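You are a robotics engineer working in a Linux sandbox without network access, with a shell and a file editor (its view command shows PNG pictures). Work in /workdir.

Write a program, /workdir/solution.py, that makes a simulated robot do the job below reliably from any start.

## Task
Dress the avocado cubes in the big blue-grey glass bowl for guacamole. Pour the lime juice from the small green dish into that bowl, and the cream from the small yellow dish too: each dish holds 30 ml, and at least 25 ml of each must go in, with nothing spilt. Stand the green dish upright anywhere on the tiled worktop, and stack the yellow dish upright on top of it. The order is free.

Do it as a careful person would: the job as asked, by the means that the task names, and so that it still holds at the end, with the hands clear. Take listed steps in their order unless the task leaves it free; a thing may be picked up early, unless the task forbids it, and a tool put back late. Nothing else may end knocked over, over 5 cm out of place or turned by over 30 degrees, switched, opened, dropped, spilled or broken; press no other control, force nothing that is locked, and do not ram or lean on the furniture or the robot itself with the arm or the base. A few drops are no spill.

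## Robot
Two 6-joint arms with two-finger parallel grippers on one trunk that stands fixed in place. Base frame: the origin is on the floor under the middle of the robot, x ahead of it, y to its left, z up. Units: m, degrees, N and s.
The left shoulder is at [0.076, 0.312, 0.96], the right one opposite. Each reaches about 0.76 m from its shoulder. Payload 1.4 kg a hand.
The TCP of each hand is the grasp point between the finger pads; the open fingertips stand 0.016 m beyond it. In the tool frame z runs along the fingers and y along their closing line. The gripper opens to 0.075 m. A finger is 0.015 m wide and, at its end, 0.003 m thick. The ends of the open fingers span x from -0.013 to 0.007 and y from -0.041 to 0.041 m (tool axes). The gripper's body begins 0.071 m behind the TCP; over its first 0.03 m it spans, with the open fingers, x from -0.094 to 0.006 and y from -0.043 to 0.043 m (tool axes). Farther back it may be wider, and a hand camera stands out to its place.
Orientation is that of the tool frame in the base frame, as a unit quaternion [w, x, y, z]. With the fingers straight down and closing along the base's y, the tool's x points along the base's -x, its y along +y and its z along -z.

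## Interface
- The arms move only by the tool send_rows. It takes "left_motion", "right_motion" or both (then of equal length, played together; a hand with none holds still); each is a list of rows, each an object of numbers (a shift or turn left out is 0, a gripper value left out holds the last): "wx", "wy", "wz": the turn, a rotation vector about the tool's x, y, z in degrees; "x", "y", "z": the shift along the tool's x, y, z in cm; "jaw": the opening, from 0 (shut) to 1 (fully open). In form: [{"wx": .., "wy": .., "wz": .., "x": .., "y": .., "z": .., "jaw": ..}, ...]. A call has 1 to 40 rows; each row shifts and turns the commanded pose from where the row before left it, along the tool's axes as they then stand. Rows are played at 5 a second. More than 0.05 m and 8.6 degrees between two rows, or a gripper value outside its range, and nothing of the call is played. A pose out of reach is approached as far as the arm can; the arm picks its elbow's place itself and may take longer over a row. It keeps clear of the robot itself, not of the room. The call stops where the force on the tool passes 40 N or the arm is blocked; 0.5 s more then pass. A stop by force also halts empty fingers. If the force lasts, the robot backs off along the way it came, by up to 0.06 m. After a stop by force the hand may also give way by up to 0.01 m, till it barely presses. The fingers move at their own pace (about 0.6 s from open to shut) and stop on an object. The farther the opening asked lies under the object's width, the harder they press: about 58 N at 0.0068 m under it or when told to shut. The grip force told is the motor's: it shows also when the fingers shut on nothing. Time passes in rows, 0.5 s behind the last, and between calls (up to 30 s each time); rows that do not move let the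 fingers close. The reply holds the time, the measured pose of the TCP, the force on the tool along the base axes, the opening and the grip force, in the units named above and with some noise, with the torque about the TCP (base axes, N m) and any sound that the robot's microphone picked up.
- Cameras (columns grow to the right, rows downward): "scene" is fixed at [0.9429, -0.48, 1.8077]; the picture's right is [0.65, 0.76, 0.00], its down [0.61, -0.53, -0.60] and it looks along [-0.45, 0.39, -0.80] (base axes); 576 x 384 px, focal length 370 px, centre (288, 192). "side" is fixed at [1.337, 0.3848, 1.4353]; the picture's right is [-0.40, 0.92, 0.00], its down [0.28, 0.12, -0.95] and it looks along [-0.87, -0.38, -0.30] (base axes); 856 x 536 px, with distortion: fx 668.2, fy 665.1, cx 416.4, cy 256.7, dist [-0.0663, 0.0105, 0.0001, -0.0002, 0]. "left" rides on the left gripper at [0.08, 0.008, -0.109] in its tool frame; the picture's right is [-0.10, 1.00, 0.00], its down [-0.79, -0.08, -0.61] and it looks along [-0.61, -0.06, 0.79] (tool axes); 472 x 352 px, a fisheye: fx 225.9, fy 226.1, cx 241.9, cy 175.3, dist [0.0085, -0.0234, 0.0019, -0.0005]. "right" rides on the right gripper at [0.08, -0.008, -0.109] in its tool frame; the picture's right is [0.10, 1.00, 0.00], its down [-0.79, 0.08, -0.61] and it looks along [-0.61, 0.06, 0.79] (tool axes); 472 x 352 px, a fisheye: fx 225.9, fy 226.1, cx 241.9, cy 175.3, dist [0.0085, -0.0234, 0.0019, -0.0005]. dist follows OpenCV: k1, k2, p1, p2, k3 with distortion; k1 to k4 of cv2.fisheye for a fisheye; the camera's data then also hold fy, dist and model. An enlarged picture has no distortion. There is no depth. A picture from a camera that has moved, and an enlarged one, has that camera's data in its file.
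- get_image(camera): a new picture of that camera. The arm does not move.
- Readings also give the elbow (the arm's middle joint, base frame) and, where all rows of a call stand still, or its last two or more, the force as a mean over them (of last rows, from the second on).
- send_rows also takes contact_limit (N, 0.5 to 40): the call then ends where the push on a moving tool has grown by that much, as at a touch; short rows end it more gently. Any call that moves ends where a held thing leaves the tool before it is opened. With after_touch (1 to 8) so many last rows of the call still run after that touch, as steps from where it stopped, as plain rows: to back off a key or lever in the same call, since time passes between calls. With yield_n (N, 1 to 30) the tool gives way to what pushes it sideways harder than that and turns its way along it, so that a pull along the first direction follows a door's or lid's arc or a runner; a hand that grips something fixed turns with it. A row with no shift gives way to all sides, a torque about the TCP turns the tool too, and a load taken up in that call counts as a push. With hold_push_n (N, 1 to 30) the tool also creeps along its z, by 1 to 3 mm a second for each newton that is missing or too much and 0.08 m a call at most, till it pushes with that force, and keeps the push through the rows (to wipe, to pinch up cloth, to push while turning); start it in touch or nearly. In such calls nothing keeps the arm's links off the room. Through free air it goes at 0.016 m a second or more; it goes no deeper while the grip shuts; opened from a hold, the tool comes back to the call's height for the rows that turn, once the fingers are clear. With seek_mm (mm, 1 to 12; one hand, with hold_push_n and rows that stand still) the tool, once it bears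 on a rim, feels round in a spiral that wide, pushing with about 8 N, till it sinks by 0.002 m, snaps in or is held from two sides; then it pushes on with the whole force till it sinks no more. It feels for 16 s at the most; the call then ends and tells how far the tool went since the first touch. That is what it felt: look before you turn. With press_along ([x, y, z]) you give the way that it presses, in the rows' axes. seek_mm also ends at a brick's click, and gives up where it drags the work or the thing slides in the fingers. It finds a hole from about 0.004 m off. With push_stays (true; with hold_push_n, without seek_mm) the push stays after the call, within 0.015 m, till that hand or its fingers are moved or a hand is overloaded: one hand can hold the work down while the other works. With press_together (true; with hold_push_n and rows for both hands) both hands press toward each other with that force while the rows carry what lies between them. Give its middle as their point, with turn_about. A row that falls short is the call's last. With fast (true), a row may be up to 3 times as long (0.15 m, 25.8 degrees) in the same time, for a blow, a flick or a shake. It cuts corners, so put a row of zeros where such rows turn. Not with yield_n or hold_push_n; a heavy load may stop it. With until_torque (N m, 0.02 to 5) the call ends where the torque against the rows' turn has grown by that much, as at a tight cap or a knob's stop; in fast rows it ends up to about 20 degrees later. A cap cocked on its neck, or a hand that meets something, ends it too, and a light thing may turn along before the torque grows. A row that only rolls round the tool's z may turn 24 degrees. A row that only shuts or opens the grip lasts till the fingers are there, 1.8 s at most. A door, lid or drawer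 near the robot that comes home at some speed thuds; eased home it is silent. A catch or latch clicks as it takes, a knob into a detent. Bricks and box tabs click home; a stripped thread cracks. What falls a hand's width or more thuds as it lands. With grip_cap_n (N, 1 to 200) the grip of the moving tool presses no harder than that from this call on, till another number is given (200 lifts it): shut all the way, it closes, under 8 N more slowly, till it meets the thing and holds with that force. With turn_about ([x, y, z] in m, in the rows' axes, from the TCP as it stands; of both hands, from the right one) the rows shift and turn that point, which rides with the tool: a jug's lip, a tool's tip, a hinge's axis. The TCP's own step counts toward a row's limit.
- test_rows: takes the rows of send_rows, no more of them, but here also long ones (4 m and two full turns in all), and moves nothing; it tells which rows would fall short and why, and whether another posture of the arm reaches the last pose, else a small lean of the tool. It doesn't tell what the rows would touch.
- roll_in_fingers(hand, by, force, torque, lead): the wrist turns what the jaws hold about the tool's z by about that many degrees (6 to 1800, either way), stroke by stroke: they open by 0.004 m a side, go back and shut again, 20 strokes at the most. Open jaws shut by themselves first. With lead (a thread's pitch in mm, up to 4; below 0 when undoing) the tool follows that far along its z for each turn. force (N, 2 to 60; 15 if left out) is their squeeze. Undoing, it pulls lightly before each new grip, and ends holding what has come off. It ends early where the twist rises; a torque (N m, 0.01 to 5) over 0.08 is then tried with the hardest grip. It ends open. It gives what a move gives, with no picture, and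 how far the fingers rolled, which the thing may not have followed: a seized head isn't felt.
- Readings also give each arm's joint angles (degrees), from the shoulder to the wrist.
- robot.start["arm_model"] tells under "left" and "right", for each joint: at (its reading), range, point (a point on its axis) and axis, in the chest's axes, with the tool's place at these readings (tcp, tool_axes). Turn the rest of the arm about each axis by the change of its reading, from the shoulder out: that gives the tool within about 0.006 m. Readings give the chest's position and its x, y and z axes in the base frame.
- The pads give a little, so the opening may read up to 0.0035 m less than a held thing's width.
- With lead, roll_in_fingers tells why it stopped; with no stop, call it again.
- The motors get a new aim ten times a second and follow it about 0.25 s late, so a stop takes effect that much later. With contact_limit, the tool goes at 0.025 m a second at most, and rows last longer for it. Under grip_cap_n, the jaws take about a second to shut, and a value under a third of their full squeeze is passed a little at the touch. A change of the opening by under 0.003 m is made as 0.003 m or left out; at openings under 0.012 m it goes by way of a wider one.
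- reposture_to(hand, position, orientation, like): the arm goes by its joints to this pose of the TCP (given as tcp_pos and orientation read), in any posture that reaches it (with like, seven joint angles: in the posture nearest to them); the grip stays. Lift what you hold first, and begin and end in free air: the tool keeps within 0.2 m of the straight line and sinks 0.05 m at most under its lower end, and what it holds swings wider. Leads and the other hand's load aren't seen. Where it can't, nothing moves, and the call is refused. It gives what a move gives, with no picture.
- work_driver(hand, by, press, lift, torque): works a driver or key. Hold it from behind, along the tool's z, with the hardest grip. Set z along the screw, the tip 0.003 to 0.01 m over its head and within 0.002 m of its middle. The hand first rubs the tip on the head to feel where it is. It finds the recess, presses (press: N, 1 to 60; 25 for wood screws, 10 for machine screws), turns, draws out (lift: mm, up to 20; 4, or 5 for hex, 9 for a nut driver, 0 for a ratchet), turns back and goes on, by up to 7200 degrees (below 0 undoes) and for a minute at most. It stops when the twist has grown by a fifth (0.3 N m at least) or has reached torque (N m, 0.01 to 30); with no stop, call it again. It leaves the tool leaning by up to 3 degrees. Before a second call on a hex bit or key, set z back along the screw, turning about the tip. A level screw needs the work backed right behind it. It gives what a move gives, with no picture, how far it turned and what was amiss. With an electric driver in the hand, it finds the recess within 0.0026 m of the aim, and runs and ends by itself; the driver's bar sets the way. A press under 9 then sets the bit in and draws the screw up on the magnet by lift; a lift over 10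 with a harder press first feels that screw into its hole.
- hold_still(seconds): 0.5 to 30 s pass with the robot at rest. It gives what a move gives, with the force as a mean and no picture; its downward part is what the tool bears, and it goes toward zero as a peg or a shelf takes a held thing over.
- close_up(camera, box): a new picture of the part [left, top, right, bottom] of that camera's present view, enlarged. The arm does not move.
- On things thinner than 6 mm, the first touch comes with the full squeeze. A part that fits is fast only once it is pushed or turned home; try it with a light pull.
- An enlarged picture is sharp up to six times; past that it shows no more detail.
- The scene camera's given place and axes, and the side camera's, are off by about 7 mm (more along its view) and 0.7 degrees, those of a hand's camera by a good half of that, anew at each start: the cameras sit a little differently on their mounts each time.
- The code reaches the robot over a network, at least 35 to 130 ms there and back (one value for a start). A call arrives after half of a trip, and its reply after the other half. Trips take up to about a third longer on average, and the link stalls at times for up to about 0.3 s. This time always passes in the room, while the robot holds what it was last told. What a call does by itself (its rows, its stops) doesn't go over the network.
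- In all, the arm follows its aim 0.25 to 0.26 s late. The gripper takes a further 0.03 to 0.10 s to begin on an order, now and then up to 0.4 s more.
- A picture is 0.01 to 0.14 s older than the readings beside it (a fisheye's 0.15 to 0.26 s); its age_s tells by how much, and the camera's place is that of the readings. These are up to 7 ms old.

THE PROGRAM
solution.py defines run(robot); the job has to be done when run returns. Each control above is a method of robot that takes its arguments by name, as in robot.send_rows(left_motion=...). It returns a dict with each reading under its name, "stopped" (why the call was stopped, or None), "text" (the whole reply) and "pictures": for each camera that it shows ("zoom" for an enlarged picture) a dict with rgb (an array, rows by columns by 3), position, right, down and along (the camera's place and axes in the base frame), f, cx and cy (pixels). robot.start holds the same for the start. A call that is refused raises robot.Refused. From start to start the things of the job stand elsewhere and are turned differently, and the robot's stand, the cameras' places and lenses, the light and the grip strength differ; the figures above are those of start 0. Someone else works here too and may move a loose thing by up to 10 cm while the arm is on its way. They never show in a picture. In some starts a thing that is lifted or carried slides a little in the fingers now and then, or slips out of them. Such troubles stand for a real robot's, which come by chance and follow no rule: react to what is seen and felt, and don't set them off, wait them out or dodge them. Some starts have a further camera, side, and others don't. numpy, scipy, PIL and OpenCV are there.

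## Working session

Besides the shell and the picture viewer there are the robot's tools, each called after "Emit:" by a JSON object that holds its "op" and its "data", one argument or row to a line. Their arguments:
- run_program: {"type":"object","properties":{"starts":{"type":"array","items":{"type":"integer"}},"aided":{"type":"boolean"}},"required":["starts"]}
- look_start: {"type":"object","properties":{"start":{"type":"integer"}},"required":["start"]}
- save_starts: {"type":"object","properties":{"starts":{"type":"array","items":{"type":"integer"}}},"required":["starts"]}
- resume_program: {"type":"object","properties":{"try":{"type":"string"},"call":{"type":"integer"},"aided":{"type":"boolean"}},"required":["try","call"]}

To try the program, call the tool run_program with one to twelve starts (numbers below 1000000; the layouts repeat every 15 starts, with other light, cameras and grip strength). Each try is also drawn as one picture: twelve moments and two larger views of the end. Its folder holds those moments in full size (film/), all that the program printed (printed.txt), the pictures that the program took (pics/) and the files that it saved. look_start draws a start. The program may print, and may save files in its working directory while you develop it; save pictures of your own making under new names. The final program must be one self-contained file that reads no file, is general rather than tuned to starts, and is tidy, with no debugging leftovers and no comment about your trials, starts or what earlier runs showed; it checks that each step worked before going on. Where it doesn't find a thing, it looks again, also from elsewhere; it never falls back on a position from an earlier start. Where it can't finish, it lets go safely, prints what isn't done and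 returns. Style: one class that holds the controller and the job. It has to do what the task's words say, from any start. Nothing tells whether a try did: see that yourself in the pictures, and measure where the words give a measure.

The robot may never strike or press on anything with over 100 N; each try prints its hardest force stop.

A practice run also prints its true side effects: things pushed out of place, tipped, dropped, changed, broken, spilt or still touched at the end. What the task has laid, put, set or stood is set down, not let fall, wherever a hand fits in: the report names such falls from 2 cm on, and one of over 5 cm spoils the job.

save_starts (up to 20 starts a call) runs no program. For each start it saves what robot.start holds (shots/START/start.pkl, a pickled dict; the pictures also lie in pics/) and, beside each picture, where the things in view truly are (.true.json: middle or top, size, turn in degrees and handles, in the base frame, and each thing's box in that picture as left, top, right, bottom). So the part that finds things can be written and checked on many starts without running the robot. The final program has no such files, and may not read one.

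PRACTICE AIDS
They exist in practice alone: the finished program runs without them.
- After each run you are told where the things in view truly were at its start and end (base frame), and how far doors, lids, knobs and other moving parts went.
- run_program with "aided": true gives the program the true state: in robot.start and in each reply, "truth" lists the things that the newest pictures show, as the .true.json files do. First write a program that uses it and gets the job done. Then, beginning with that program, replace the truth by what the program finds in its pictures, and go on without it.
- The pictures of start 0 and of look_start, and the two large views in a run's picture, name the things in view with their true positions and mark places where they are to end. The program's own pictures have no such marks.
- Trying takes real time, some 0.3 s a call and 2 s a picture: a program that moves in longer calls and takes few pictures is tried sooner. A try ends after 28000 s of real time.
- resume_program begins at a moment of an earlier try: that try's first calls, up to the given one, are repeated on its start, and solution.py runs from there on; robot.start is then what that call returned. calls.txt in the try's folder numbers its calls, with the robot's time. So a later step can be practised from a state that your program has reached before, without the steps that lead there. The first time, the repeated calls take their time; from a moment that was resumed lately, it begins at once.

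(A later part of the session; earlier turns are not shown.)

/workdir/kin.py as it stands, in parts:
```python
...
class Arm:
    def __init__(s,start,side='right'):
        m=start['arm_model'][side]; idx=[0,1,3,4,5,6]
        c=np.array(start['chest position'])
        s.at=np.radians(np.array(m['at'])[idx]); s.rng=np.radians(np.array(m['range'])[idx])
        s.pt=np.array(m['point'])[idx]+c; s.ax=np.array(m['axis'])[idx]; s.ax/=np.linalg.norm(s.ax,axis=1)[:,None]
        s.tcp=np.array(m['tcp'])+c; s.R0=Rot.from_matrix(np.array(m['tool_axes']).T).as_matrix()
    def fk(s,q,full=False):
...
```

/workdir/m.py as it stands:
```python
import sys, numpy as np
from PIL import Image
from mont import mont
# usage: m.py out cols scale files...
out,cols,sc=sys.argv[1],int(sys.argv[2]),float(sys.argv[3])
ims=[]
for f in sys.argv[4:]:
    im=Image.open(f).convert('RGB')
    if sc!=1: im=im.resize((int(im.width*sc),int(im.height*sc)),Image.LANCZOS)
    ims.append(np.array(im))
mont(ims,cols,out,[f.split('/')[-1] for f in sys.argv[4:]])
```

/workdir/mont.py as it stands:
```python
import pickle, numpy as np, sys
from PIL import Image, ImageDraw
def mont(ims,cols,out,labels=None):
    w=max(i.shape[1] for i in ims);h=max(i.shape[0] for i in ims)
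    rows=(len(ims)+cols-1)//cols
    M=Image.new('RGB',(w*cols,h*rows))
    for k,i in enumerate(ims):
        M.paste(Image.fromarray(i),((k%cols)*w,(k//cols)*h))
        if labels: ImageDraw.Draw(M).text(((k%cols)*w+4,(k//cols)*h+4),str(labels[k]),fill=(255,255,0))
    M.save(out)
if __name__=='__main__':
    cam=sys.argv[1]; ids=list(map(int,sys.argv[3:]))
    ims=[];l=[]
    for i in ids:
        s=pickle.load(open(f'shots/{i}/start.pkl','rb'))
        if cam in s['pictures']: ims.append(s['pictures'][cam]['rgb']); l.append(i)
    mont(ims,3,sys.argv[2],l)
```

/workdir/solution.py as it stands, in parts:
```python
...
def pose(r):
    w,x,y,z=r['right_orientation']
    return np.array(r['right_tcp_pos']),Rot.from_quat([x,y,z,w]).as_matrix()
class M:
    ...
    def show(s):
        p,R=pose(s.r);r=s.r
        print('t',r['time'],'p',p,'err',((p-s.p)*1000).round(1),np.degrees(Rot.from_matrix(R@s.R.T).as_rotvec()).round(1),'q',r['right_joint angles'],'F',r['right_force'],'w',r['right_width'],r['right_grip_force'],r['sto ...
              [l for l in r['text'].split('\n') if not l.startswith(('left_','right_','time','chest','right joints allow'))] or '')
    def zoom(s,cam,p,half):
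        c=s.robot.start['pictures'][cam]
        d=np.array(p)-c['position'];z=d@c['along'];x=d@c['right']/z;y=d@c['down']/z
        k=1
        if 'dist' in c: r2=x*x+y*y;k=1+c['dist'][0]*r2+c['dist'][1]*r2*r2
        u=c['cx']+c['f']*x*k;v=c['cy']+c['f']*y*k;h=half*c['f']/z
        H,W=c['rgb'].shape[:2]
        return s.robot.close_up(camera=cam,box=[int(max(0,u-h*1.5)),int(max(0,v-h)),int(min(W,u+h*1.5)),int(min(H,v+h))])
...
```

Emit:
{"op": "run_program", "data": {
  "starts": [0],
  "aided": true
}}

```text
start 0: the program ran to its end; ended at 48 s after 44 calls; force stops 0; side effects: cube was pushed out of place; picture: runs/004_start0/film.png
truly, at the start (base frame, m): dish of lime juice middle [0.581, -0.25, 0.933], turned -173.0 degrees; blue glass mixing bowl middle [0.543, -0.031, 0.964], turned 90.0 degrees; tiled worktop top [0.88, -0.23, 0.91], turned 90.0 degrees; dish of chopped cilantro middle [0.691, -0.345, 0.933], turned -95.0 degrees; scored avocado cube middle [0.42, 0.396, 0.955], turned 12.0 degrees; scored avocado cube middle [0.421, 0.366, 0.956], turned 12.0 degrees; scored avocado cube middle [0.443, 0.401, 0.953], turned 12.0 degrees; steel tablespoon middle [0.395, -0.047, 0.918], turned -84.0 degrees; part-spooned avocado half middle [0.443, 0.387, 0.954], turned 12.0 degrees; scored avocado cube middle [0.459, 0.448, 0.952], turned -5.0 degrees; scored avocado cube middle [0.442, 0.369, 0.955], turned 12.0 degrees; scored avocado cube middle [0.411, 0.328, 0.954], turned 2.0 degrees; scored avocado cube middle [0.462, 0.47, 0.95], turned -5.0 degrees; avocado cube middle [0.53, -0.085, 0.923], turned 87.0 degrees; scored avocado cube middle [0.407, 0.297, 0.955], turned 2.0 degrees; avocado cube middle [0.493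, -0.062, 0.928], turned 97.0 degrees
truly, at the end (base frame, m): dish of lime juice middle [0.582, -0.249, 0.933], turned -173.0 degrees; blue glass mixing bowl middle [0.542, -0.026, 0.964], turned 91.0 degrees; tiled worktop top [0.88, -0.23, 0.91], turned 90.0 degrees; dish of chopped cilantro middle [0.691, -0.345, 0.933], turned -95.0 degrees; dish of diced onion middle [0.66, -0.47, 0.933], turned 90.0 degrees; scored avocado cube middle [0.42, 0.396, 0.955], turned 12.0 degrees; scored avocado cube middle [0.421, 0.366, 0.956], turned 12.0 degrees; scored avocado cube middle [0.443, 0.401, 0.953], turned 12.0 degrees; avocado cube middle [0.564, -0.062, 0.942], turned 78.0 degrees; part-spooned avocado half middle [0.443, 0.387, 0.954], turned 12.0 degrees; avocado cube middle [0.595, -0.054, 0.94], turned 81.0 degrees; scored avocado cube middle [0.459, 0.448, 0.952], turned -5.0 degrees; scored avocado cube middle [0.442, 0.369, 0.955], turned 12.0 degrees; scored avocado cube middle [0.411, 0.328, 0.954], turned 2.0 degrees; scored avocado cube middle [0.462, 0.47, 0.95], turned -5.0 degrees; steel measuring spoon middle [0.755, -0.47, 0.919], turned 90.0 degrees
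: 0, 'foot_top_z': [0.915, 0.962]} in tool [14.7 39.3  5.8]
t 37.6 p [ 0.591  -0.2877  0.9502] err [-5.2 -0.4 -6.8] [-0.5  2.  -0.7] q [-1.6, 25.7, 0.0, 91.4, 14.2, 77.9, -10.4] F [1.2, 1.2, 0.0] w 0.0085 57.9  
     {'centre': [0.576, -0.251, 0.935], 'yaw': -173.0, 'tilt': 1, 'foot_top_z': [0.911, 0.959]} in tool [15.2 39.3  5.6]
t 38.8 p [ 0.5913 -0.2877  0.9485] err [-4.9 -0.4 -5.5] [-0.5  1.9 -0.6] q [-1.6, 25.7, 0.0, 91.9, 13.5, 77.9, -10.4] F [0.4, 0.2, 0.5] w 0.0085 58.1  
     {'centre': [0.576, -0.251, 0.933], 'yaw': -173.0, 'tilt': 0, 'foot_top_z': [0.91, 0.957]} in tool [15.5 39.4  5.6]
t 39.9 p [ 0.5922 -0.2875  0.9486] err [-4.  -0.2 -2.4] [-0.4  1.5 -0.5] q [-1.6, 25.7, 0.0, 92.1, 12.8, 77.7, -10.4] F [-0.2, 0.9, 1.5] w 0.0085 57.6  
     {'centre': [0.578, -0.251, 0.933], 'yaw': -173.0, 'tilt': 0, 'foot_top_z': [0.91, 0.957]} in tool [15.  38.9  6.4]
t 41.1 p [ 0.5932 -0.2875  0.9483] err [-3.  -0.2  0.3] [-0.3  1.1 -0.5] q [-1.7, 25.7, 0.0, 92.3, 12.3, 77.5, -10.4] F [0.8, 0.5, 1.7] w 0.0085 58.0  
     {'centre': [0.578, -0.25, 0.933], 'yaw': -173.0, 'tilt': 1, 'foot_top_z': [0.91, 0.957]} in tool [15.2 40.1  5.5]
t 42.3 p [ 0.594  -0.2867  0.9486] err [-2.2  0.6  3.6] [-0.   0.7 -0.2] q [-1.7, 25.7, 0.0, 92.6, 11.6, 77.1, -10.4] F [2.7, 0.2, 3.3] w 0.0085 58.1  
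     {'centre': [0.579, -0.25, 0.934], 'yaw': -173.0, 'tilt': 1, 'foot_top_z': [0.91, 0.958]} in tool [14.7 39.3  5.2]
t 43.4 p [ 0.5954 -0.2861  0.9487] err [-0.8  1.2  6.7] [ 0.1  0.2 -0.1] q [-1.7, 25.7, 0.0, 92.9, 10.8, 76.9, -10.3] F [1.9, -0.5, 3.5] w 0.0085 58.3  
     {'centre': [0.581, -0.249, 0.934], 'yaw': -173.0, 'tilt': 2, 'foot_top_z': [0.91, 0.958]} in tool [14.4 39.5  5.7]
t 44.6 p [ 0.5964 -0.2851  0.9488] err [0.2 2.2 9.8] [ 0.4 -0.3  0. ] q [-1.7, 25.8, 0.0, 93.1, 10.1, 76.7, -10.1] F [2.1, 0.0, 4.3] w 0.0085 58.0  
     {'centre': [0.582, -0.249, 0.934], 'yaw': -173.0, 'tilt': 2, 'foot_top_z': [0.909, 0.959]} in tool [14.7 38.5  5.6]
t 46.3 p [ 0.597  -0.2856  0.9473] err [0.8 1.7 8.3] [ 0.2 -0.2  0.1] q [-1.7, 26.0, 0.0, 93.2, 9.9, 76.7, -10.3] F [0.6, 0.8, 3.0] w 0.0336 0.1  
     {'centre': [0.582, -0.249, 0.933], 'yaw': -173.0, 'tilt': 0, 'foot_top_z': [0.91, 0.956]} in tool [14.4 39.2  4.9]
t 48.1 p [ 0.5975 -0.2849  1.0186] err [ 1.3  2.4 -9.4] [0.3 0.9 0.2] q [-1.6, 24.7, 0.0, 77.9, 27.5, 76.8, -10.3] F [-0.3, 0.0, -3.2] w 0.0336 0.0  
     {'centre': [0.582, -0.249, 0.933], 'yaw': -173.0, 'tilt': 0, 'foot_top_z': [0.91, 0.956]} in tool [70.5 37.9 49.5]
```

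```bash
cd /workdir; head -34 runs/004_start0/printed.txt | cut -c1-330; ls runs/004_start0/pics/*.png | xargs -n1 basename | tr '\n' ' '
```

```text
t 1.4 p [ 0.3965 -0.3011  0.9916] err [-1.  -0.8 -2.8] [-0.   0.5  0. ] q [-0.3, 24.9, 0.0, 71.4, 83.8, 89.7, -0.3] F [0.1, 0.4, -2.3] w 0.075 0.1  
t 3.8 p [ 0.4507 -0.2998  1.0693] err [ 0.7  0.2 -0.7] [-0.1  0.5 -0.2] q [-5.1, -7.4, 0.0, 103.6, 34.1, 74.5, -12.7] F [0.5, 2.0, 0.6] w 0.075 0.1  
t 5.9 p [ 0.5935 -0.2891  1.0195] err [-2.7 -1.8  1.5] [-0.1  0.2  0.1] q [-2.1, 23.3, 0.0, 80.1, 26.0, 76.7, -10.8] F [-3.0, 0.7, 0.1] w 0.0334 0.0  
t 8.1 p [ 0.5966 -0.2886  0.9557] err [ 0.4 -1.3  7.7] [-0.1 -0.5  0. ] q [-2.0, 25.3, 0.0, 92.3, 11.2, 76.7, -10.7] F [-0.5, 0.0, 1.9] w 0.0334 0.0  
t 9.3 p [ 0.5964 -0.2882  0.9475] err [ 0.6 -2.1  7.2] [-0.1 -0.3  0. ] q [-1.9, 25.7, 0.0, 93.5, 9.7, 76.8, -10.7] F [-0.2, -0.5, 1.6] w 0.0334 0.1  
     {'centre': [0.581, -0.25, 0.933], 'yaw': -173.0, 'tilt': 0, 'foot_top_z': [0.91, 0.956]} in tool [14.4 40.9  4.8]
t 11.2 p [ 0.5967 -0.2871  0.9471] err [ 0.9 -1.   6.8] [ 0.2 -0.5  0.2] q [-1.9, 25.7, 0.0, 93.8, 9.2, 76.5, -10.5] F [1.6, -0.6, 1.5] w 0.0092 58.2  
     {'centre': [0.581, -0.254, 0.933], 'yaw': -171.0, 'tilt': 0, 'foot_top_z': [0.91, 0.956]} in tool [15.2 36.   3.4]
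t 14.3 p [ 0.59   -0.2887  1.0267] err [ -5.8  -2.6 -23.6] [-0.1  3.7 -0.4] q [-1.9, 25.4, 0.0, 73.5, 34.0, 77.1, -10.6] F [-0.5, -0.1, -4.2] w 0.0092 57.9  
     {'centre': [0.574, -0.255, 1.012], 'yaw': -172.0, 'tilt': 4, 'foot_top_z': [0.986, 1.038]} in tool [16.  36.4  4.9]
t 17.1 p [ 0.5715 -0.2112  1.06  ] err [  4.9 -56.8 -22. ] [-8.3  2.5 -7. ] q [11.6, 23.5, 0.0, 68.4, 40.7, 93.6, -6.5] F [-7.9, -9.2, -9.0] w 0.009 57.6  
     {'centre': [0.557, -0.184, 1.035], 'yaw': -174.0, 'tilt': 12, 'foot_top_z': [1.002, 1.069]} in tool [20.8 32.7  8.5]
t 20.7 p [ 0.5591 -0.1664  1.106 ] err [ -1.  -29.8   3.2] [-4.1  1.  -4.6] q [28.8, 21.7, 0.0, 73.7, 28.8, 129.1, -33.3] F [6.7, -0.5, 5.4] w 0.009 58.0  
     {'centre': [0.554, -0.16, 1.06], 'yaw': -167.0, 'tilt': 53, 'foot_top_z': [1.008, 1.111]} in tool [20.5 39.6 14.1]
t 22.4 p [ 0.5522 -0.1463  1.1109] err [ -2.4 -24.9   2.2] [-3.8  1.4 -4.1] q [34.0, 22.0, 0.0, 79.8, 17.2, 139.8, -46.8] F [0.3, -4.1, 0.5] w 0.0087 58.7  
     {'centre': [0.551, -0.149, 1.062], 'yaw': -164.0, 'tilt': 68, 'foot_top_z': [1.01, 1.114]} in tool [18.8 42.6 15.1]
t 24.1 p [ 0.5465 -0.1049  1.1139] err [-1.5 -1.8 -5.2] [-0.4  1.6 -0.5] q [39.6, 23.9, 0.0, 85.5, -0.6, 145.8, -63.2] F [0.1, 0.5, 0.2] w 0.0085 58.3  
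     {'centre': [0.551, -0.109, 1.065], 'yaw': -158.0, 'tilt': 78, 'foot_top_z': [1.013, 1.117]} in tool [11.5 45.7 14.4]
t 25.8 p [ 0.5426 -0.0846  1.1189] err [ 2.  -1.7 -5.1] [-0.6  0.9 -0.1] q [42.4, 27.6, 0.0, 92.7, -28.8, 150.4, -89.5] F [-1.3, -2.1, 0.4] w 0.0085 58.3  
     {'centre': [0.555, -0.1, 1.074], 'yaw': -155.0, 'tilt': 94, 'foot_top_z': [1.024, 1.124]} in tool [10.2 44.8 17.1]
t 27.5 p [ 0.5359 -0.0647  1.1195] err [ 2.8 -2.4 -3.7] [ 0.3  1.3 -0.6] q [44.4, 34.3, 0.0, 95.6, -56.4, 151.1, -116.5] F [1.4, 0.2, -0.6] w 0.0085 57.7  
     {'centre': [0.552, -0.088, 1.082], 'yaw': -154.0, 'tilt': 109, 'foot_top_z': [1.029, 1.135]} in tool [ 8.6 42.9 17.1]
t 32.5 p [ 0.5629 -0.1553  1.0726] err [-3.7 -0.9 -9.4] [-1.4  1.8  0. ] q [15.3, 22.8, 0.0, 67.6, 39.7, 86.8, -3.5] F [-1.3, 0.2, -2.6] w 0.0085 57.7  
     {'centre': [0.544, -0.121, 1.055], 'yaw': -167.0, 'tilt': 2, 'foot_top_z': [1.03, 1.08]} in tool [17.  38.9  6.4]
t 34.5 p [ 0.5897 -0.2861  1.0461] err [ -6.5   1.2 -11.9] [-0.6  2.7 -0.8] q [-1.4, 24.9, 0.0, 70.2, 36.7, 78.2, -10.3] F [-7.7, 1.3, -4.7] w 0.0085 57.9  
t 36.5 p [ 0.5917 -0.2878  0.954 ] err [-4.5 -0.5 -6. ] [-0.5  2.  -0.6] q [-1.6, 25.6, 0.0, 90.8, 14.8, 77.9, -10.4] F [1.0, 0.5, 0.8] w 0.0085 57.7  
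     {'centre': [0.577, -0.251, 0.939], 'yaw': -173.0, 'tilt': 0, 'foot_top_z': [0.915, 0.962]} in tool [14.7 39.3  5.8]
t 37.6 p [ 0.591  -0.2877  0.9502] err [-5.2 -0.4 -6.8] [-0.5  2.  -0.7] q [-1.6, 25.7, 0.0, 91.4, 14.2, 77.9, -10.4] F [1.2, 1.2, 0.0] w 0.0085 57.9  
     {'centre': [0.576, -0.251, 0.935], 'yaw': -173.0, 'tilt': 1, 'foot_top_z': [0.911, 0.959]} in tool [15.2 39.3  5.6]
t 38.8 p [ 0.5913 -0.2877  0.9485] err [-4.9 -0.4 -5.5] [-0.5  1.9 -0.6] q [-1.6, 25.7, 0.0, 91.9, 13.5, 77.9, -10.4] F [0.4, 0.2, 0.5] w 0.0085 58.1  
     {'centre': [0.576, -0.251, 0.933], 'yaw': -173.0, 'tilt': 0, 'foot_top_z': [0.91, 0.957]} in tool [15.5 39.4  5.6]
t 39.9 p [ 0.5922 -0.2875  0.9486] err [-4.  -0.2 -2.4] [-0.4  1.5 -0.5] q [-1.6, 25.7, 0.0, 92.1, 12.8, 77.7, -10.4] F [-0.2, 0.9, 1.5] w 0.0085 57.6  
     {'centre': [0.578, -0.251, 0.933], 'yaw': -173.0, 'tilt': 0, 'foot_top_z': [0.91, 0.957]} in tool [15.  38.9  6.4]
t 41.1 p [ 0.5932 -0.2875  0.9483] err [-3.  -0.2  0.3] [-0.3  1.1 -0.5] q [-1.7, 25.7, 0.0, 92.3, 12.3, 77.5, -10.4] F [0.8, 0.5, 1.7] w 0.0085 58.0  
000_left.png 000_right.png 000_scene.png 000_side.png 005_right.png 008_right.png 009_zoom.png 012_right.png 013_zoom.png 015_right.png 016_zoom.png 020_zoom.png 021_right.png 024_zoom.png 025_right.png 027_zoom.png 028_right.png 030_zoom.png 031_right.png 034_zoom.png 035_right.png 037_zoom.png 052_zoom.png 
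```

```bash
cd /workdir; P=runs/004_start0/pics; python3 m.py view/a.png 3 0.66 $P/009_zoom.png $P/013_zoom.png $P/016_zoom.png $P/020_zoom.png $P/024_zoom.png $P/027_zoom.png $P/030_zoom.png $P/034_zoom.png $P/037_zoom.png;  python3 m.py view/b.png 4 0.9 $P/0{05,08,12,15,21,25,28,35}_right.png
```

```text
(no output)
```

View /workdir/view/a.png

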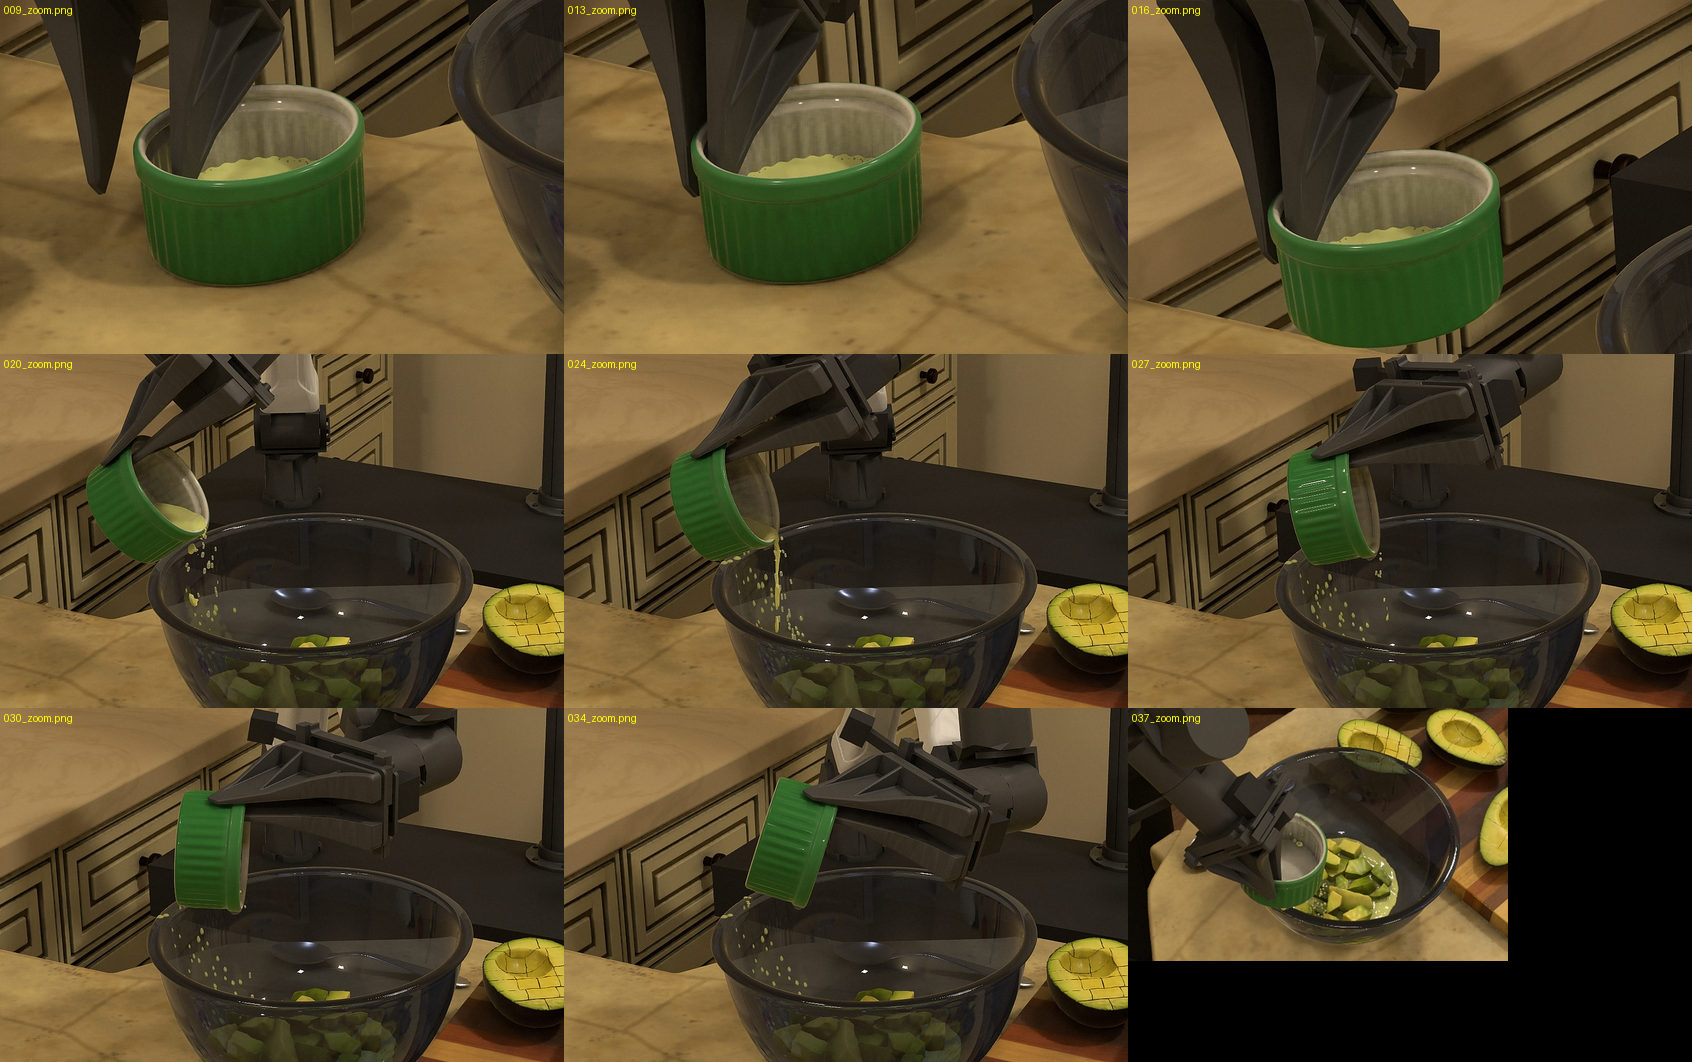

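View /workdir/view/b.png

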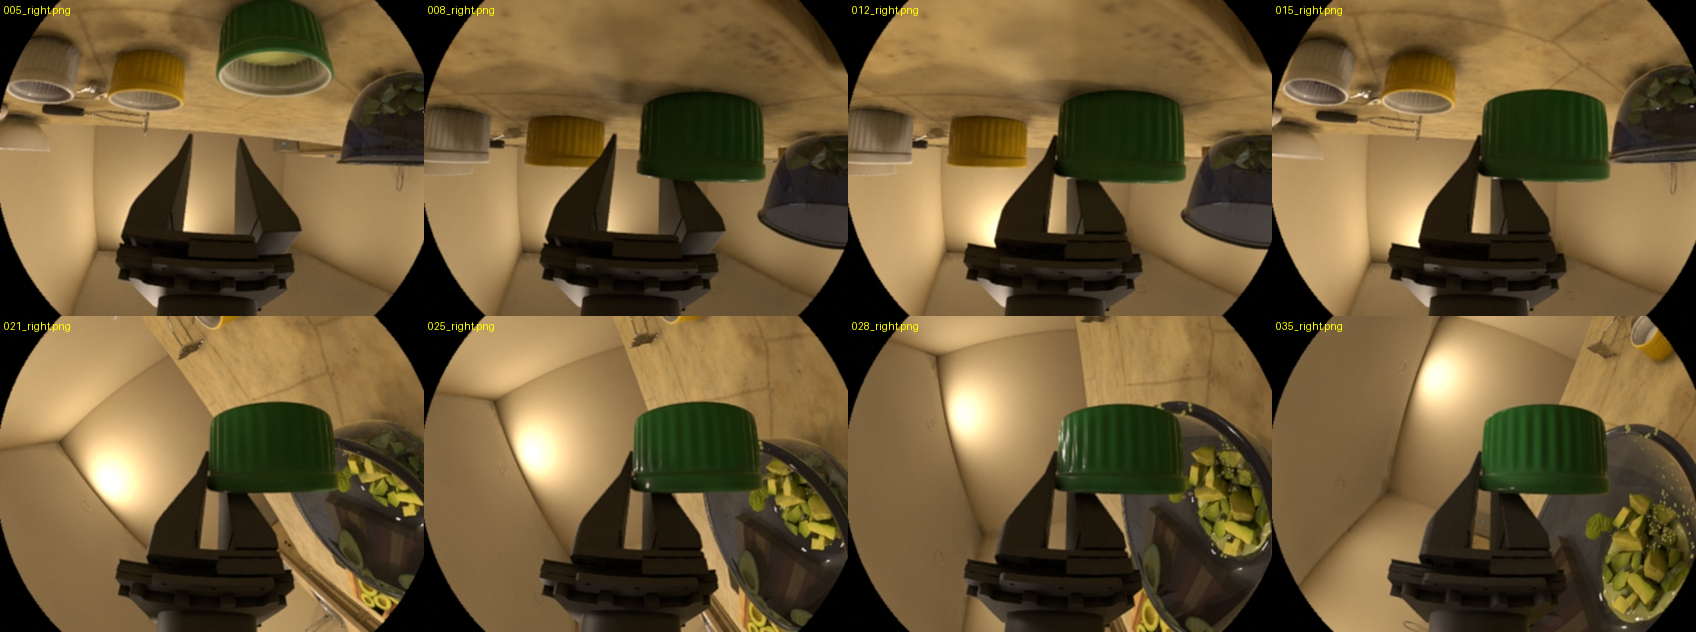

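```bash
cd /workdir; cat > lib1.py <<'E'
import numpy as np, pickle
from scipy.spatial.transform import Rotation as Rot
UP=np.array([0,0,1.])
def rod(v):
    t=np.linalg.norm(v)
    if t<1e-12: return np.eye(3)
    x,y,z=np.asarray(v)/t
    K=np.array([[0,-z,y],[z,0,-x],[-y,x,0]])
    return np.eye(3)+np.sin(t)*K+(1-np.cos(t))*K@K
def logm(R): return Rot.from_matrix(R).as_rotvec()
def tool(az,lean):
    return rod([0,0,np.radians(az)])@rod([0,-np.radians(lean),0])@np.diag([-1.,1,-1])
def pose(r):
    w,x,y,z=r['right_orientation']
    return np.array(r['right_tcp_pos']),Rot.from_quat([x,y,z,w]).as_matrix()
def thing(r,name):
    for t in r['truth']:
        if name in t['name']: return t
class Arm:
    def __init__(s,start,side='right'):
        m=start['arm_model'][side]; idx=[0,1,3,4,5,6]
        c=np.array(start['chest position'])
        s.at=np.radians(np.array(m['at'])[idx]); s.rng=np.radians(np.array(m['range'])[idx])
        s.pt=np.array(m['point'])[idx]+c; s.ax=np.array(m['axis'])[idx]; s.ax/=np.linalg.norm(s.ax,axis=1)[:,None]
        s.tcp=np.array(m['tcp'])+c; s.R0=Rot.from_matrix(np.array(m['tool_axes']).T).as_matrix()
    def fk(s,q):
        R=np.eye(3);t=np.zeros(3);P=[];A=[]
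        for i in range(6):
            p=R@s.pt[i]+t;a=R@s.ax[i];P.append(p);A.append(a)
            Q=rod(a*(q[i]-s.at[i])); R=Q@R; t=Q@(t-p)+p
        return R@s.tcp+t,R@s.R0,np.array(P),np.array(A)
    def ik(s,p,R,q=None,it=40):
        q=np.radians([0,30,80,10,90,0.]) if q is None else q.copy()
        for k in range(it):
            pp,RR,P,A=s.fk(q)
            e=np.r_[p-pp,0.2*logm(R@RR.T)]
            if np.linalg.norm(e)<2e-5: return q,True
            J=np.vstack([np.cross(A,pp-P).T,0.2*A.T])
            dq=J.T@np.linalg.solve(J@J.T+1e-6*np.eye(6),e)
            dq*=min(1,0.4/np.abs(dq).max())
            q=np.clip(q+dq,s.rng[:,0],s.rng[:,1])
        return q,False
KP=np.array([80,80,80,10,10,10.])
class M:
    def __init__(s,robot):
        s.robot=robot; s.r=robot.start; s.cp,s.cR=pose(s.r); s.p,s.R=s.cp,s.cR
        s.arm=Arm(robot.start); s.q=s.arm.at.copy(); s.mass=0; s.com=np.zeros(3); s.trim=np.zeros(6); s.log=[]
    def command(s,p,R):
        q,ok=s.arm.ik(p,R,s.q); s.q=q
        if not ok: print('   no IK',p.round(3),np.degrees(q).round())
        p0,R0,P,A=s.arm.fk(q)
        tau=np.cross(A,p+R@s.com-P)@UP*9.81*s.mass
        p1,R1=s.arm.fk(q+tau/KP+s.trim)[:2]
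        return p+p1-p0,R1@R0.T@R
    def go(s,p,R,step=0.02,ang=5,jaw=None,tail=0,**kw):
        p=np.array(p,float)
        w=logm(s.R.T@R)
        n=max(1,int(np.ceil(max(np.linalg.norm(p-s.p)/step,np.degrees(np.linalg.norm(w))/ang))))
        return s.path([(s.p+(p-s.p)*k/n,s.R@rod(w*k/n)) for k in range(1,n+1)]+[(p,R)]*tail,jaw,**kw)
    def path(s,poses,jaw=None,**kw):
        rows=[]
        for s.p,s.R in poses:
            p,R=s.command(s.p,s.R)
            d=s.cR.T@(p-s.cp)*100; w=np.degrees(logm(s.cR.T@R))
            row=dict(zip(['x','y','z','wx','wy','wz'],map(float,[*d,*w])))
            if jaw is not None: row['jaw']=jaw
            rows.append(row); s.cp,s.cR=p,R
        for i in range(0,len(rows),40):
            s.r=s.robot.send_rows(right_motion=rows[i:i+40],**kw)
        s.show()
        return s.r
    def settle(s,n=3,tol=0.0015):
        for k in range(n):
            p,R=pose(s.r)
            if np.linalg.norm(p-s.p)<tol: break
            s.trim+=0.8*(s.q-s.arm.ik(p,R,s.q)[0])
            s.go(s.p,s.R,tail=1)
    def show(s):
        p,R=pose(s.r);r=s.r
        qm=s.arm.ik(p,R,s.q)[0]; qc=s.arm.ik(s.cp,s.cR,s.q)[0]
        s.log.append(dict(kind='move',r=r,qm=qm,qc=qc,mass=s.mass,com=s.com.copy()))
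        print('t',r['time'],'err',((p-s.p)*1000).round(1),'lag',np.degrees(qc-qm).round(2),'w',r['right_width'],r['stopped'] or '',
              [l for l in r['text'].split('\n') if not l.startswith(('left_','right_','time','chest','right joints allow'))] or '')
    def keep(s,tag,r):
        s.log.append(dict(kind='pic',tag=tag,r=s.r,pic=list(r['pictures'].values())[0],truth=r.get('truth')))
        return r
    def pic(s,tag,cam):
        return s.keep(tag+'_'+cam,s.robot.get_image(camera=cam))
    def zoom(s,tag,cam,p,half):
        c=s.robot.start['pictures'][cam]
        d=np.array(p)-c['position'];z=d@c['along'];x=d@c['right']/z;y=d@c['down']/z
        k=1
        if 'dist' in c: r2=x*x+y*y;k=1+c['dist'][0]*r2+c['dist'][1]*r2*r2
        u=c['cx']+c['f']*x*k;v=c['cy']+c['f']*y*k;h=half*c['f']/z
        H,W=c['rgb'].shape[:2]
        return s.keep(tag+'_z'+cam,s.robot.close_up(camera=cam,box=[int(max(0,u-h*1.2)),int(max(0,v-h)),int(min(W,u+h*1.2)),int(min(H,v+h))]))
    def hzoom(s,tag,box):
        return s.keep(tag+'_zright',s.robot.close_up(camera='right',box=box))
def rep(m,name):
    t=thing(m.r,name); p,R=pose(m.r)
    if t: print('    ',t['centre'],'yaw',t['yaw'],'tilt',t['tilt'],t['foot_top_z'],'in tool',(R.T@(np.array(t['centre'])-p)*1000).round(1))
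    return np.array(t['centre'])
E
cat > exp2.py <<'E'
def grasp_pose(c,side,az,lean):
    R=tool(az,lean); t=rod([0,0,np.radians(az)])[:,0]; a=np.radians(lean)
    return c+[0,0,0.023-0.022+0.016*np.cos(a)+0.007*np.sin(a)]+side*0.039*R[:,1]+0.005*t,R
def pick(m,name,side,az,lean,box):
    c=np.array(thing(m.r,name)['centre']); p,R=grasp_pose(c,side,az,lean)
    m.go(p+[0,0,0.06],R,jaw=0.42,tail=1)
    m.pic('pre','right')
    m.go(p,R,step=0.012,tail=1); m.settle(2,0.003)
    m.hzoom('at',box)
    m.go(m.p,R,jaw=0,tail=4); c=rep(m,name)
    m.trim[:]=0; pm,Rm=pose(m.r); m.com=Rm.T@(c-pm); m.mass=0.165
    m.hzoom('shut',box)
    return p,R
def pour(m,name,side,az,lean,b):
    R0=tool(az,lean); t=rod([0,0,np.radians(az)])[:,0]; d=-side*R0[:,1]
    def pp(th):
        Q=rod(t*np.radians(th)*side)
        lip=np.array([b[0],b[1],np.interp(th,[0,55],[1.09,1.06])])+np.interp(th,[0,40],[-0.02,0.01])*d-0.02*t
        return lip+Q@(-0.084*d+[0,0,-0.008]),Q@R0
    m.go(*pp(0),step=0.015,tail=1); rep(m,name)
    m.pic('over','right'); m.pic('over','scene')
    for th0,th1 in [(0,40),(40,68),(68,104)]:
        m.path([pp(th) for th in np.arange(th0+4,th1+1,4)]); rep(m,name)
        m.zoom('pour','side',b+[0,-0.03,0.08],0.13)
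    m.robot.hold_still(seconds=3)
    m.zoom('pour','side',b+[0,-0.03,0.08],0.13)
    m.mass=0.135
    m.path([pp(th) for th in np.arange(100,-1,-5)]); c=rep(m,name)
    m.zoom('back','scene',c,0.07);m.zoom('back','side',c,0.07)
def release(m,name):
    m.mass=0; m.trim[:]=0; m.p,m.R=pose(m.r)
    m.go(m.p,m.R,tail=1); rep(m,name)
    m.go(m.p,m.R,jaw=0.42,tail=4); rep(m,name)
    m.go(m.p+[0,0,0.06],m.R,step=0.012); rep(m,name)
def run(robot):
    m=M(robot); box=[170,20,400,250]
    b=np.array(thing(robot.start,'bowl')['centre'])
    try:
        m.go(m.p+[0,0,0.11],m.R)
        m.go([0.45,-0.3,1.07],tool(0,52),step=0.03)
        m.zoom('first','scene',thing(m.r,'lime')['centre'],0.06); m.zoom('first','scene',thing(m.r,'cilantro')['centre'],0.06)
        m.zoom('first','scene',b,0.16)
        p,R=pick(m,'lime',-1,15,52,box)
        m.go(p+[-0.01,-0.01,0.135],R,step=0.012,tail=1); rep(m,'lime')
        pour(m,'lime',-1,15,52,b)
        p=p+[0.02,0.02,0]
        m.go(p+[0,-0.02,0.135],R); m.go(p+[0,0,0.01],R,step=0.012); rep(m,'lime')
        m.go(p-[0,0,0.004],R,step=0.004); rep(m,'lime')
        release(m,'lime')
        p,R=pick(m,'cilantro',-1,-10,52,box)
        m.go(p+[-0.01,0,0.06],R,step=0.012,tail=1); rep(m,'cilantro')
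        m.go(p+[-0.08,0.03,0.135],R,step=0.012,tail=1); rep(m,'cilantro')
        pour(m,'cilantro',-1,15,52,b)
        for k,off in enumerate([(0,0),(0.003,0),(0,0.005),(-0.008,0)]):
            print('=== offset',off)
            g=np.array(thing(m.r,'lime')['centre'])
            p,R=grasp_pose(g+[*off,0.046+0.02],-1,0,52)
            if k==0: m.go(p+[0,0,0.07],R)
            m.go(p,R,step=0.012,tail=1)
            for gap in (0.015,0.01,0.006,0.003,0.0,-0.003,-0.006):
                y=rep(m,'cilantro')
                if gap==0.01 or gap==0.0: m.hzoom('stack',[170,0,400,230]); m.zoom('stack','scene',g+[0,0,0.03],0.08)
                d=g+[*off,0.046+gap]-y
                if gap<0: d[2]=-0.003
                m.go(m.p+d*[0.8,0.8,1],R,tail=1)
            rep(m,'cilantro');rep(m,'lime')
            release(m,'cilantro'); rep(m,'lime')
            m.zoom('done','side',g+[0,0,0.03],0.07); m.pic('done','right')
            if k<3: p,R=pick(m,'cilantro',-1,0,52,box); m.mass=0.135; m.go(p+[0,0,0.03],R,step=0.01)
    finally:
        pickle.dump(m.log,open('log.pkl','wb'))
E
cat lib1.py exp2.py > solution.py
```

```text
(no output)
```

Emit:
{"op": "run_program", "data": {
  "starts": [0],
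  "aided": true
}}

```text
start 0: the program ran to its end; ended at 159 s after 153 calls; force stops 0; side effects: none; picture: runs/005_start0/film.png
truly, at the start (base frame, m): dish of lime juice middle [0.581, -0.25, 0.933], turned -173.0 degrees; blue glass mixing bowl middle [0.543, -0.031, 0.964], turned 90.0 degrees; tiled worktop top [0.88, -0.23, 0.91], turned 90.0 degrees; dish of chopped cilantro middle [0.691, -0.345, 0.933], turned -95.0 degrees; scored avocado cube middle [0.42, 0.396, 0.955], turned 12.0 degrees; scored avocado cube middle [0.421, 0.366, 0.956], turned 12.0 degrees; scored avocado cube middle [0.443, 0.401, 0.953], turned 12.0 degrees; steel tablespoon middle [0.395, -0.047, 0.918], turned -84.0 degrees; part-spooned avocado half middle [0.443, 0.387, 0.954], turned 12.0 degrees; scored avocado cube middle [0.459, 0.448, 0.952], turned -5.0 degrees; scored avocado cube middle [0.442, 0.369, 0.955], turned 12.0 degrees; scored avocado cube middle [0.411, 0.328, 0.954], turned 2.0 degrees; scored avocado cube middle [0.462, 0.47, 0.95], turned -5.0 degrees; avocado cube middle [0.53, -0.085, 0.923], turned 87.0 degrees; scored avocado cube middle [0.407, 0.297, 0.955], turned 2.0 degrees; avocado cube middle [0.493, -0.062, 0.928], turned 97.0 degrees
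truly, at the end (base frame, m): dish of lime juice middle [0.618, -0.222, 0.933], turned 174.0 degrees; blue glass mixing bowl middle [0.543, -0.031, 0.964], turned 90.0 degrees; tiled worktop top [0.88, -0.23, 0.91], turned 90.0 degrees; dish of chopped cilantro middle [0.615, -0.221, 0.979], turned -82.0 degrees; scored avocado cube middle [0.42, 0.396, 0.955], turned 12.0 degrees; avocado cube middle [0.564, -0.069, 0.942], turned 77.0 degrees; scored avocado cube middle [0.421, 0.366, 0.956], turned 12.0 degrees; avocado cube middle [0.596, -0.06, 0.94], turned 80.0 degrees; avocado cube middle [0.562, -0.073, 0.922], turned 83.0 degrees; scored avocado cube middle [0.443, 0.401, 0.953], turned 12.0 degrees; part-spooned avocado half middle [0.443, 0.387, 0.954], turned 12.0 degrees; scored avocado cube middle [0.459, 0.448, 0.952], turned -5.0 degrees; scored avocado cube middle [0.442, 0.369, 0.955], turned 12.0 degrees; scored avocado cube middle [0.411, 0.328, 0.954], turned 2.0 degrees; avocado cube middle [0.571, -0.047, 0.934], turned 88.0 degrees; scored avocado cube middle [0.462, 0.47, 0.95], turned -5.0 degrees
 0.55 -0.12  2.62 -2.05] w 0.0311  
t 141.2 err [-1.6  0.  -7.2] lag [ 0.83 -2.04 -0.26  0.1   2.72 -2.03] w 0.0311  
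t 142.2 err [-1.7  0.  -6.2] lag [ 0.92 -2.23 -0.63  0.04  3.12 -1.97] w 0.0311  
t 144.0 err [ 3.7  1.5 11.2] lag [ 0.75 -1.56  0.72  0.46  2.77 -2.25] w 0.0069  
     [0.625, -0.216, 0.983] yaw -82.0 tilt 9 [0.952, 1.014] in tool [16.1 37.3 18.5]
t 145.2 err [ -2.4  -0.1 -16.1] lag [ 0.73 -1.23 -1.82 -0.97  1.99 -1.25] w 0.0069  
=== offset (-0.008, 0)
t 146.2 err [ -0.8   4.6 -10.5] lag [ 0.23 -1.6  -0.15 -2.03  1.72 -1.75] w 0.0067  
     [0.618, -0.216, 0.983] yaw -81.0 tilt 6 [0.955, 1.01] in tool [16.5 39.4 17.2]
t 147.1 err [  3.8   4.7 -21.2] lag [ 0.39 -2.83 -0.61 -0.57  2.16 -1.79] w 0.0067  
     [0.617, -0.22, 0.982] yaw -82.0 tilt 5 [0.954, 1.01] in tool [17.5 39.9 18.4]
t 148.2 err [  2.2   4.4 -24.5] lag [ 0.31 -2.99 -0.67 -1.13  1.83 -1.72] w 0.0067  
     [0.61, -0.222, 0.986] yaw -82.0 tilt 5 [0.959, 1.013] in tool [17.3 39.9 17.7]
t 149.2 err [  1.5   3.6 -23.9] lag [ 0.4  -2.82 -0.78 -1.19  1.9  -1.66] w 0.0067  
     [0.611, -0.223, 0.986] yaw -82.0 tilt 5 [0.959, 1.013] in tool [16.4 39.8 18.2]
t 150.1 err [  0.    2.8 -23.7] lag [ 0.5  -2.78 -0.58 -1.79  1.95 -1.72] w 0.0067  
     [0.609, -0.223, 0.982] yaw -82.0 tilt 4 [0.955, 1.008] in tool [16.9 39.7 18. ]
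t 151.2 err [ -0.1   2.7 -20.6] lag [ 0.5  -2.49 -0.51 -1.79  1.98 -1.6 ] w 0.0067  
     [0.61, -0.223, 0.982] yaw -82.0 tilt 5 [0.955, 1.009] in tool [17.3 39.  17.6]
t 152.1 err [  0.    2.1 -17.5] lag [ 0.58 -2.41 -0.02 -2.21  2.03 -1.55] w 0.0067  
     [0.611, -0.223, 0.982] yaw -82.0 tilt 5 [0.955, 1.01] in tool [17.3 38.8 17.7]
t 153.1 err [  1.9   2.2 -14.3] lag [ 0.62 -2.39  0.29 -1.92  2.18 -1.45] w 0.0067  
     [0.613, -0.223, 0.983] yaw -82.0 tilt 5 [0.955, 1.01] in tool [16.8 37.9 17.1]
     [0.618, -0.222, 0.933] yaw 174.0 tilt 0 [0.91, 0.956] in tool [51.9 36.7 53.1]
t 154.2 err [ 0.3  0.5 -2.1] lag [ 0.49 -0.08 -0.38  0.46  1.54 -0.99] w 0.0067  
     [0.614, -0.222, 0.983] yaw -82.0 tilt 6 [0.954, 1.012] in tool [15.6 37.9 17.1]
t 156.8 err [ 0.2  0.4 -1.5] lag [ 0.47  0.06 -0.54  0.62  1.46 -0.85] w 0.0317  
     [0.615, -0.221, 0.979] yaw -82.0 tilt 0 [0.956, 1.002] in tool [18.4 38.7 20.9]
t 158.6 err [  0.9   2.6 -11. ] lag [ 0.64 -0.27 -1.79  1.42  2.69 -1.23] w 0.0317  
     [0.615, -0.221, 0.979] yaw -82.0 tilt 0 [0.956, 1.002] in tool [56.8 31.3 54. ]
     [0.618, -0.222, 0.933] yaw 174.0 tilt 0 [0.91, 0.956] in tool [89.5 26.1 86.1]
```

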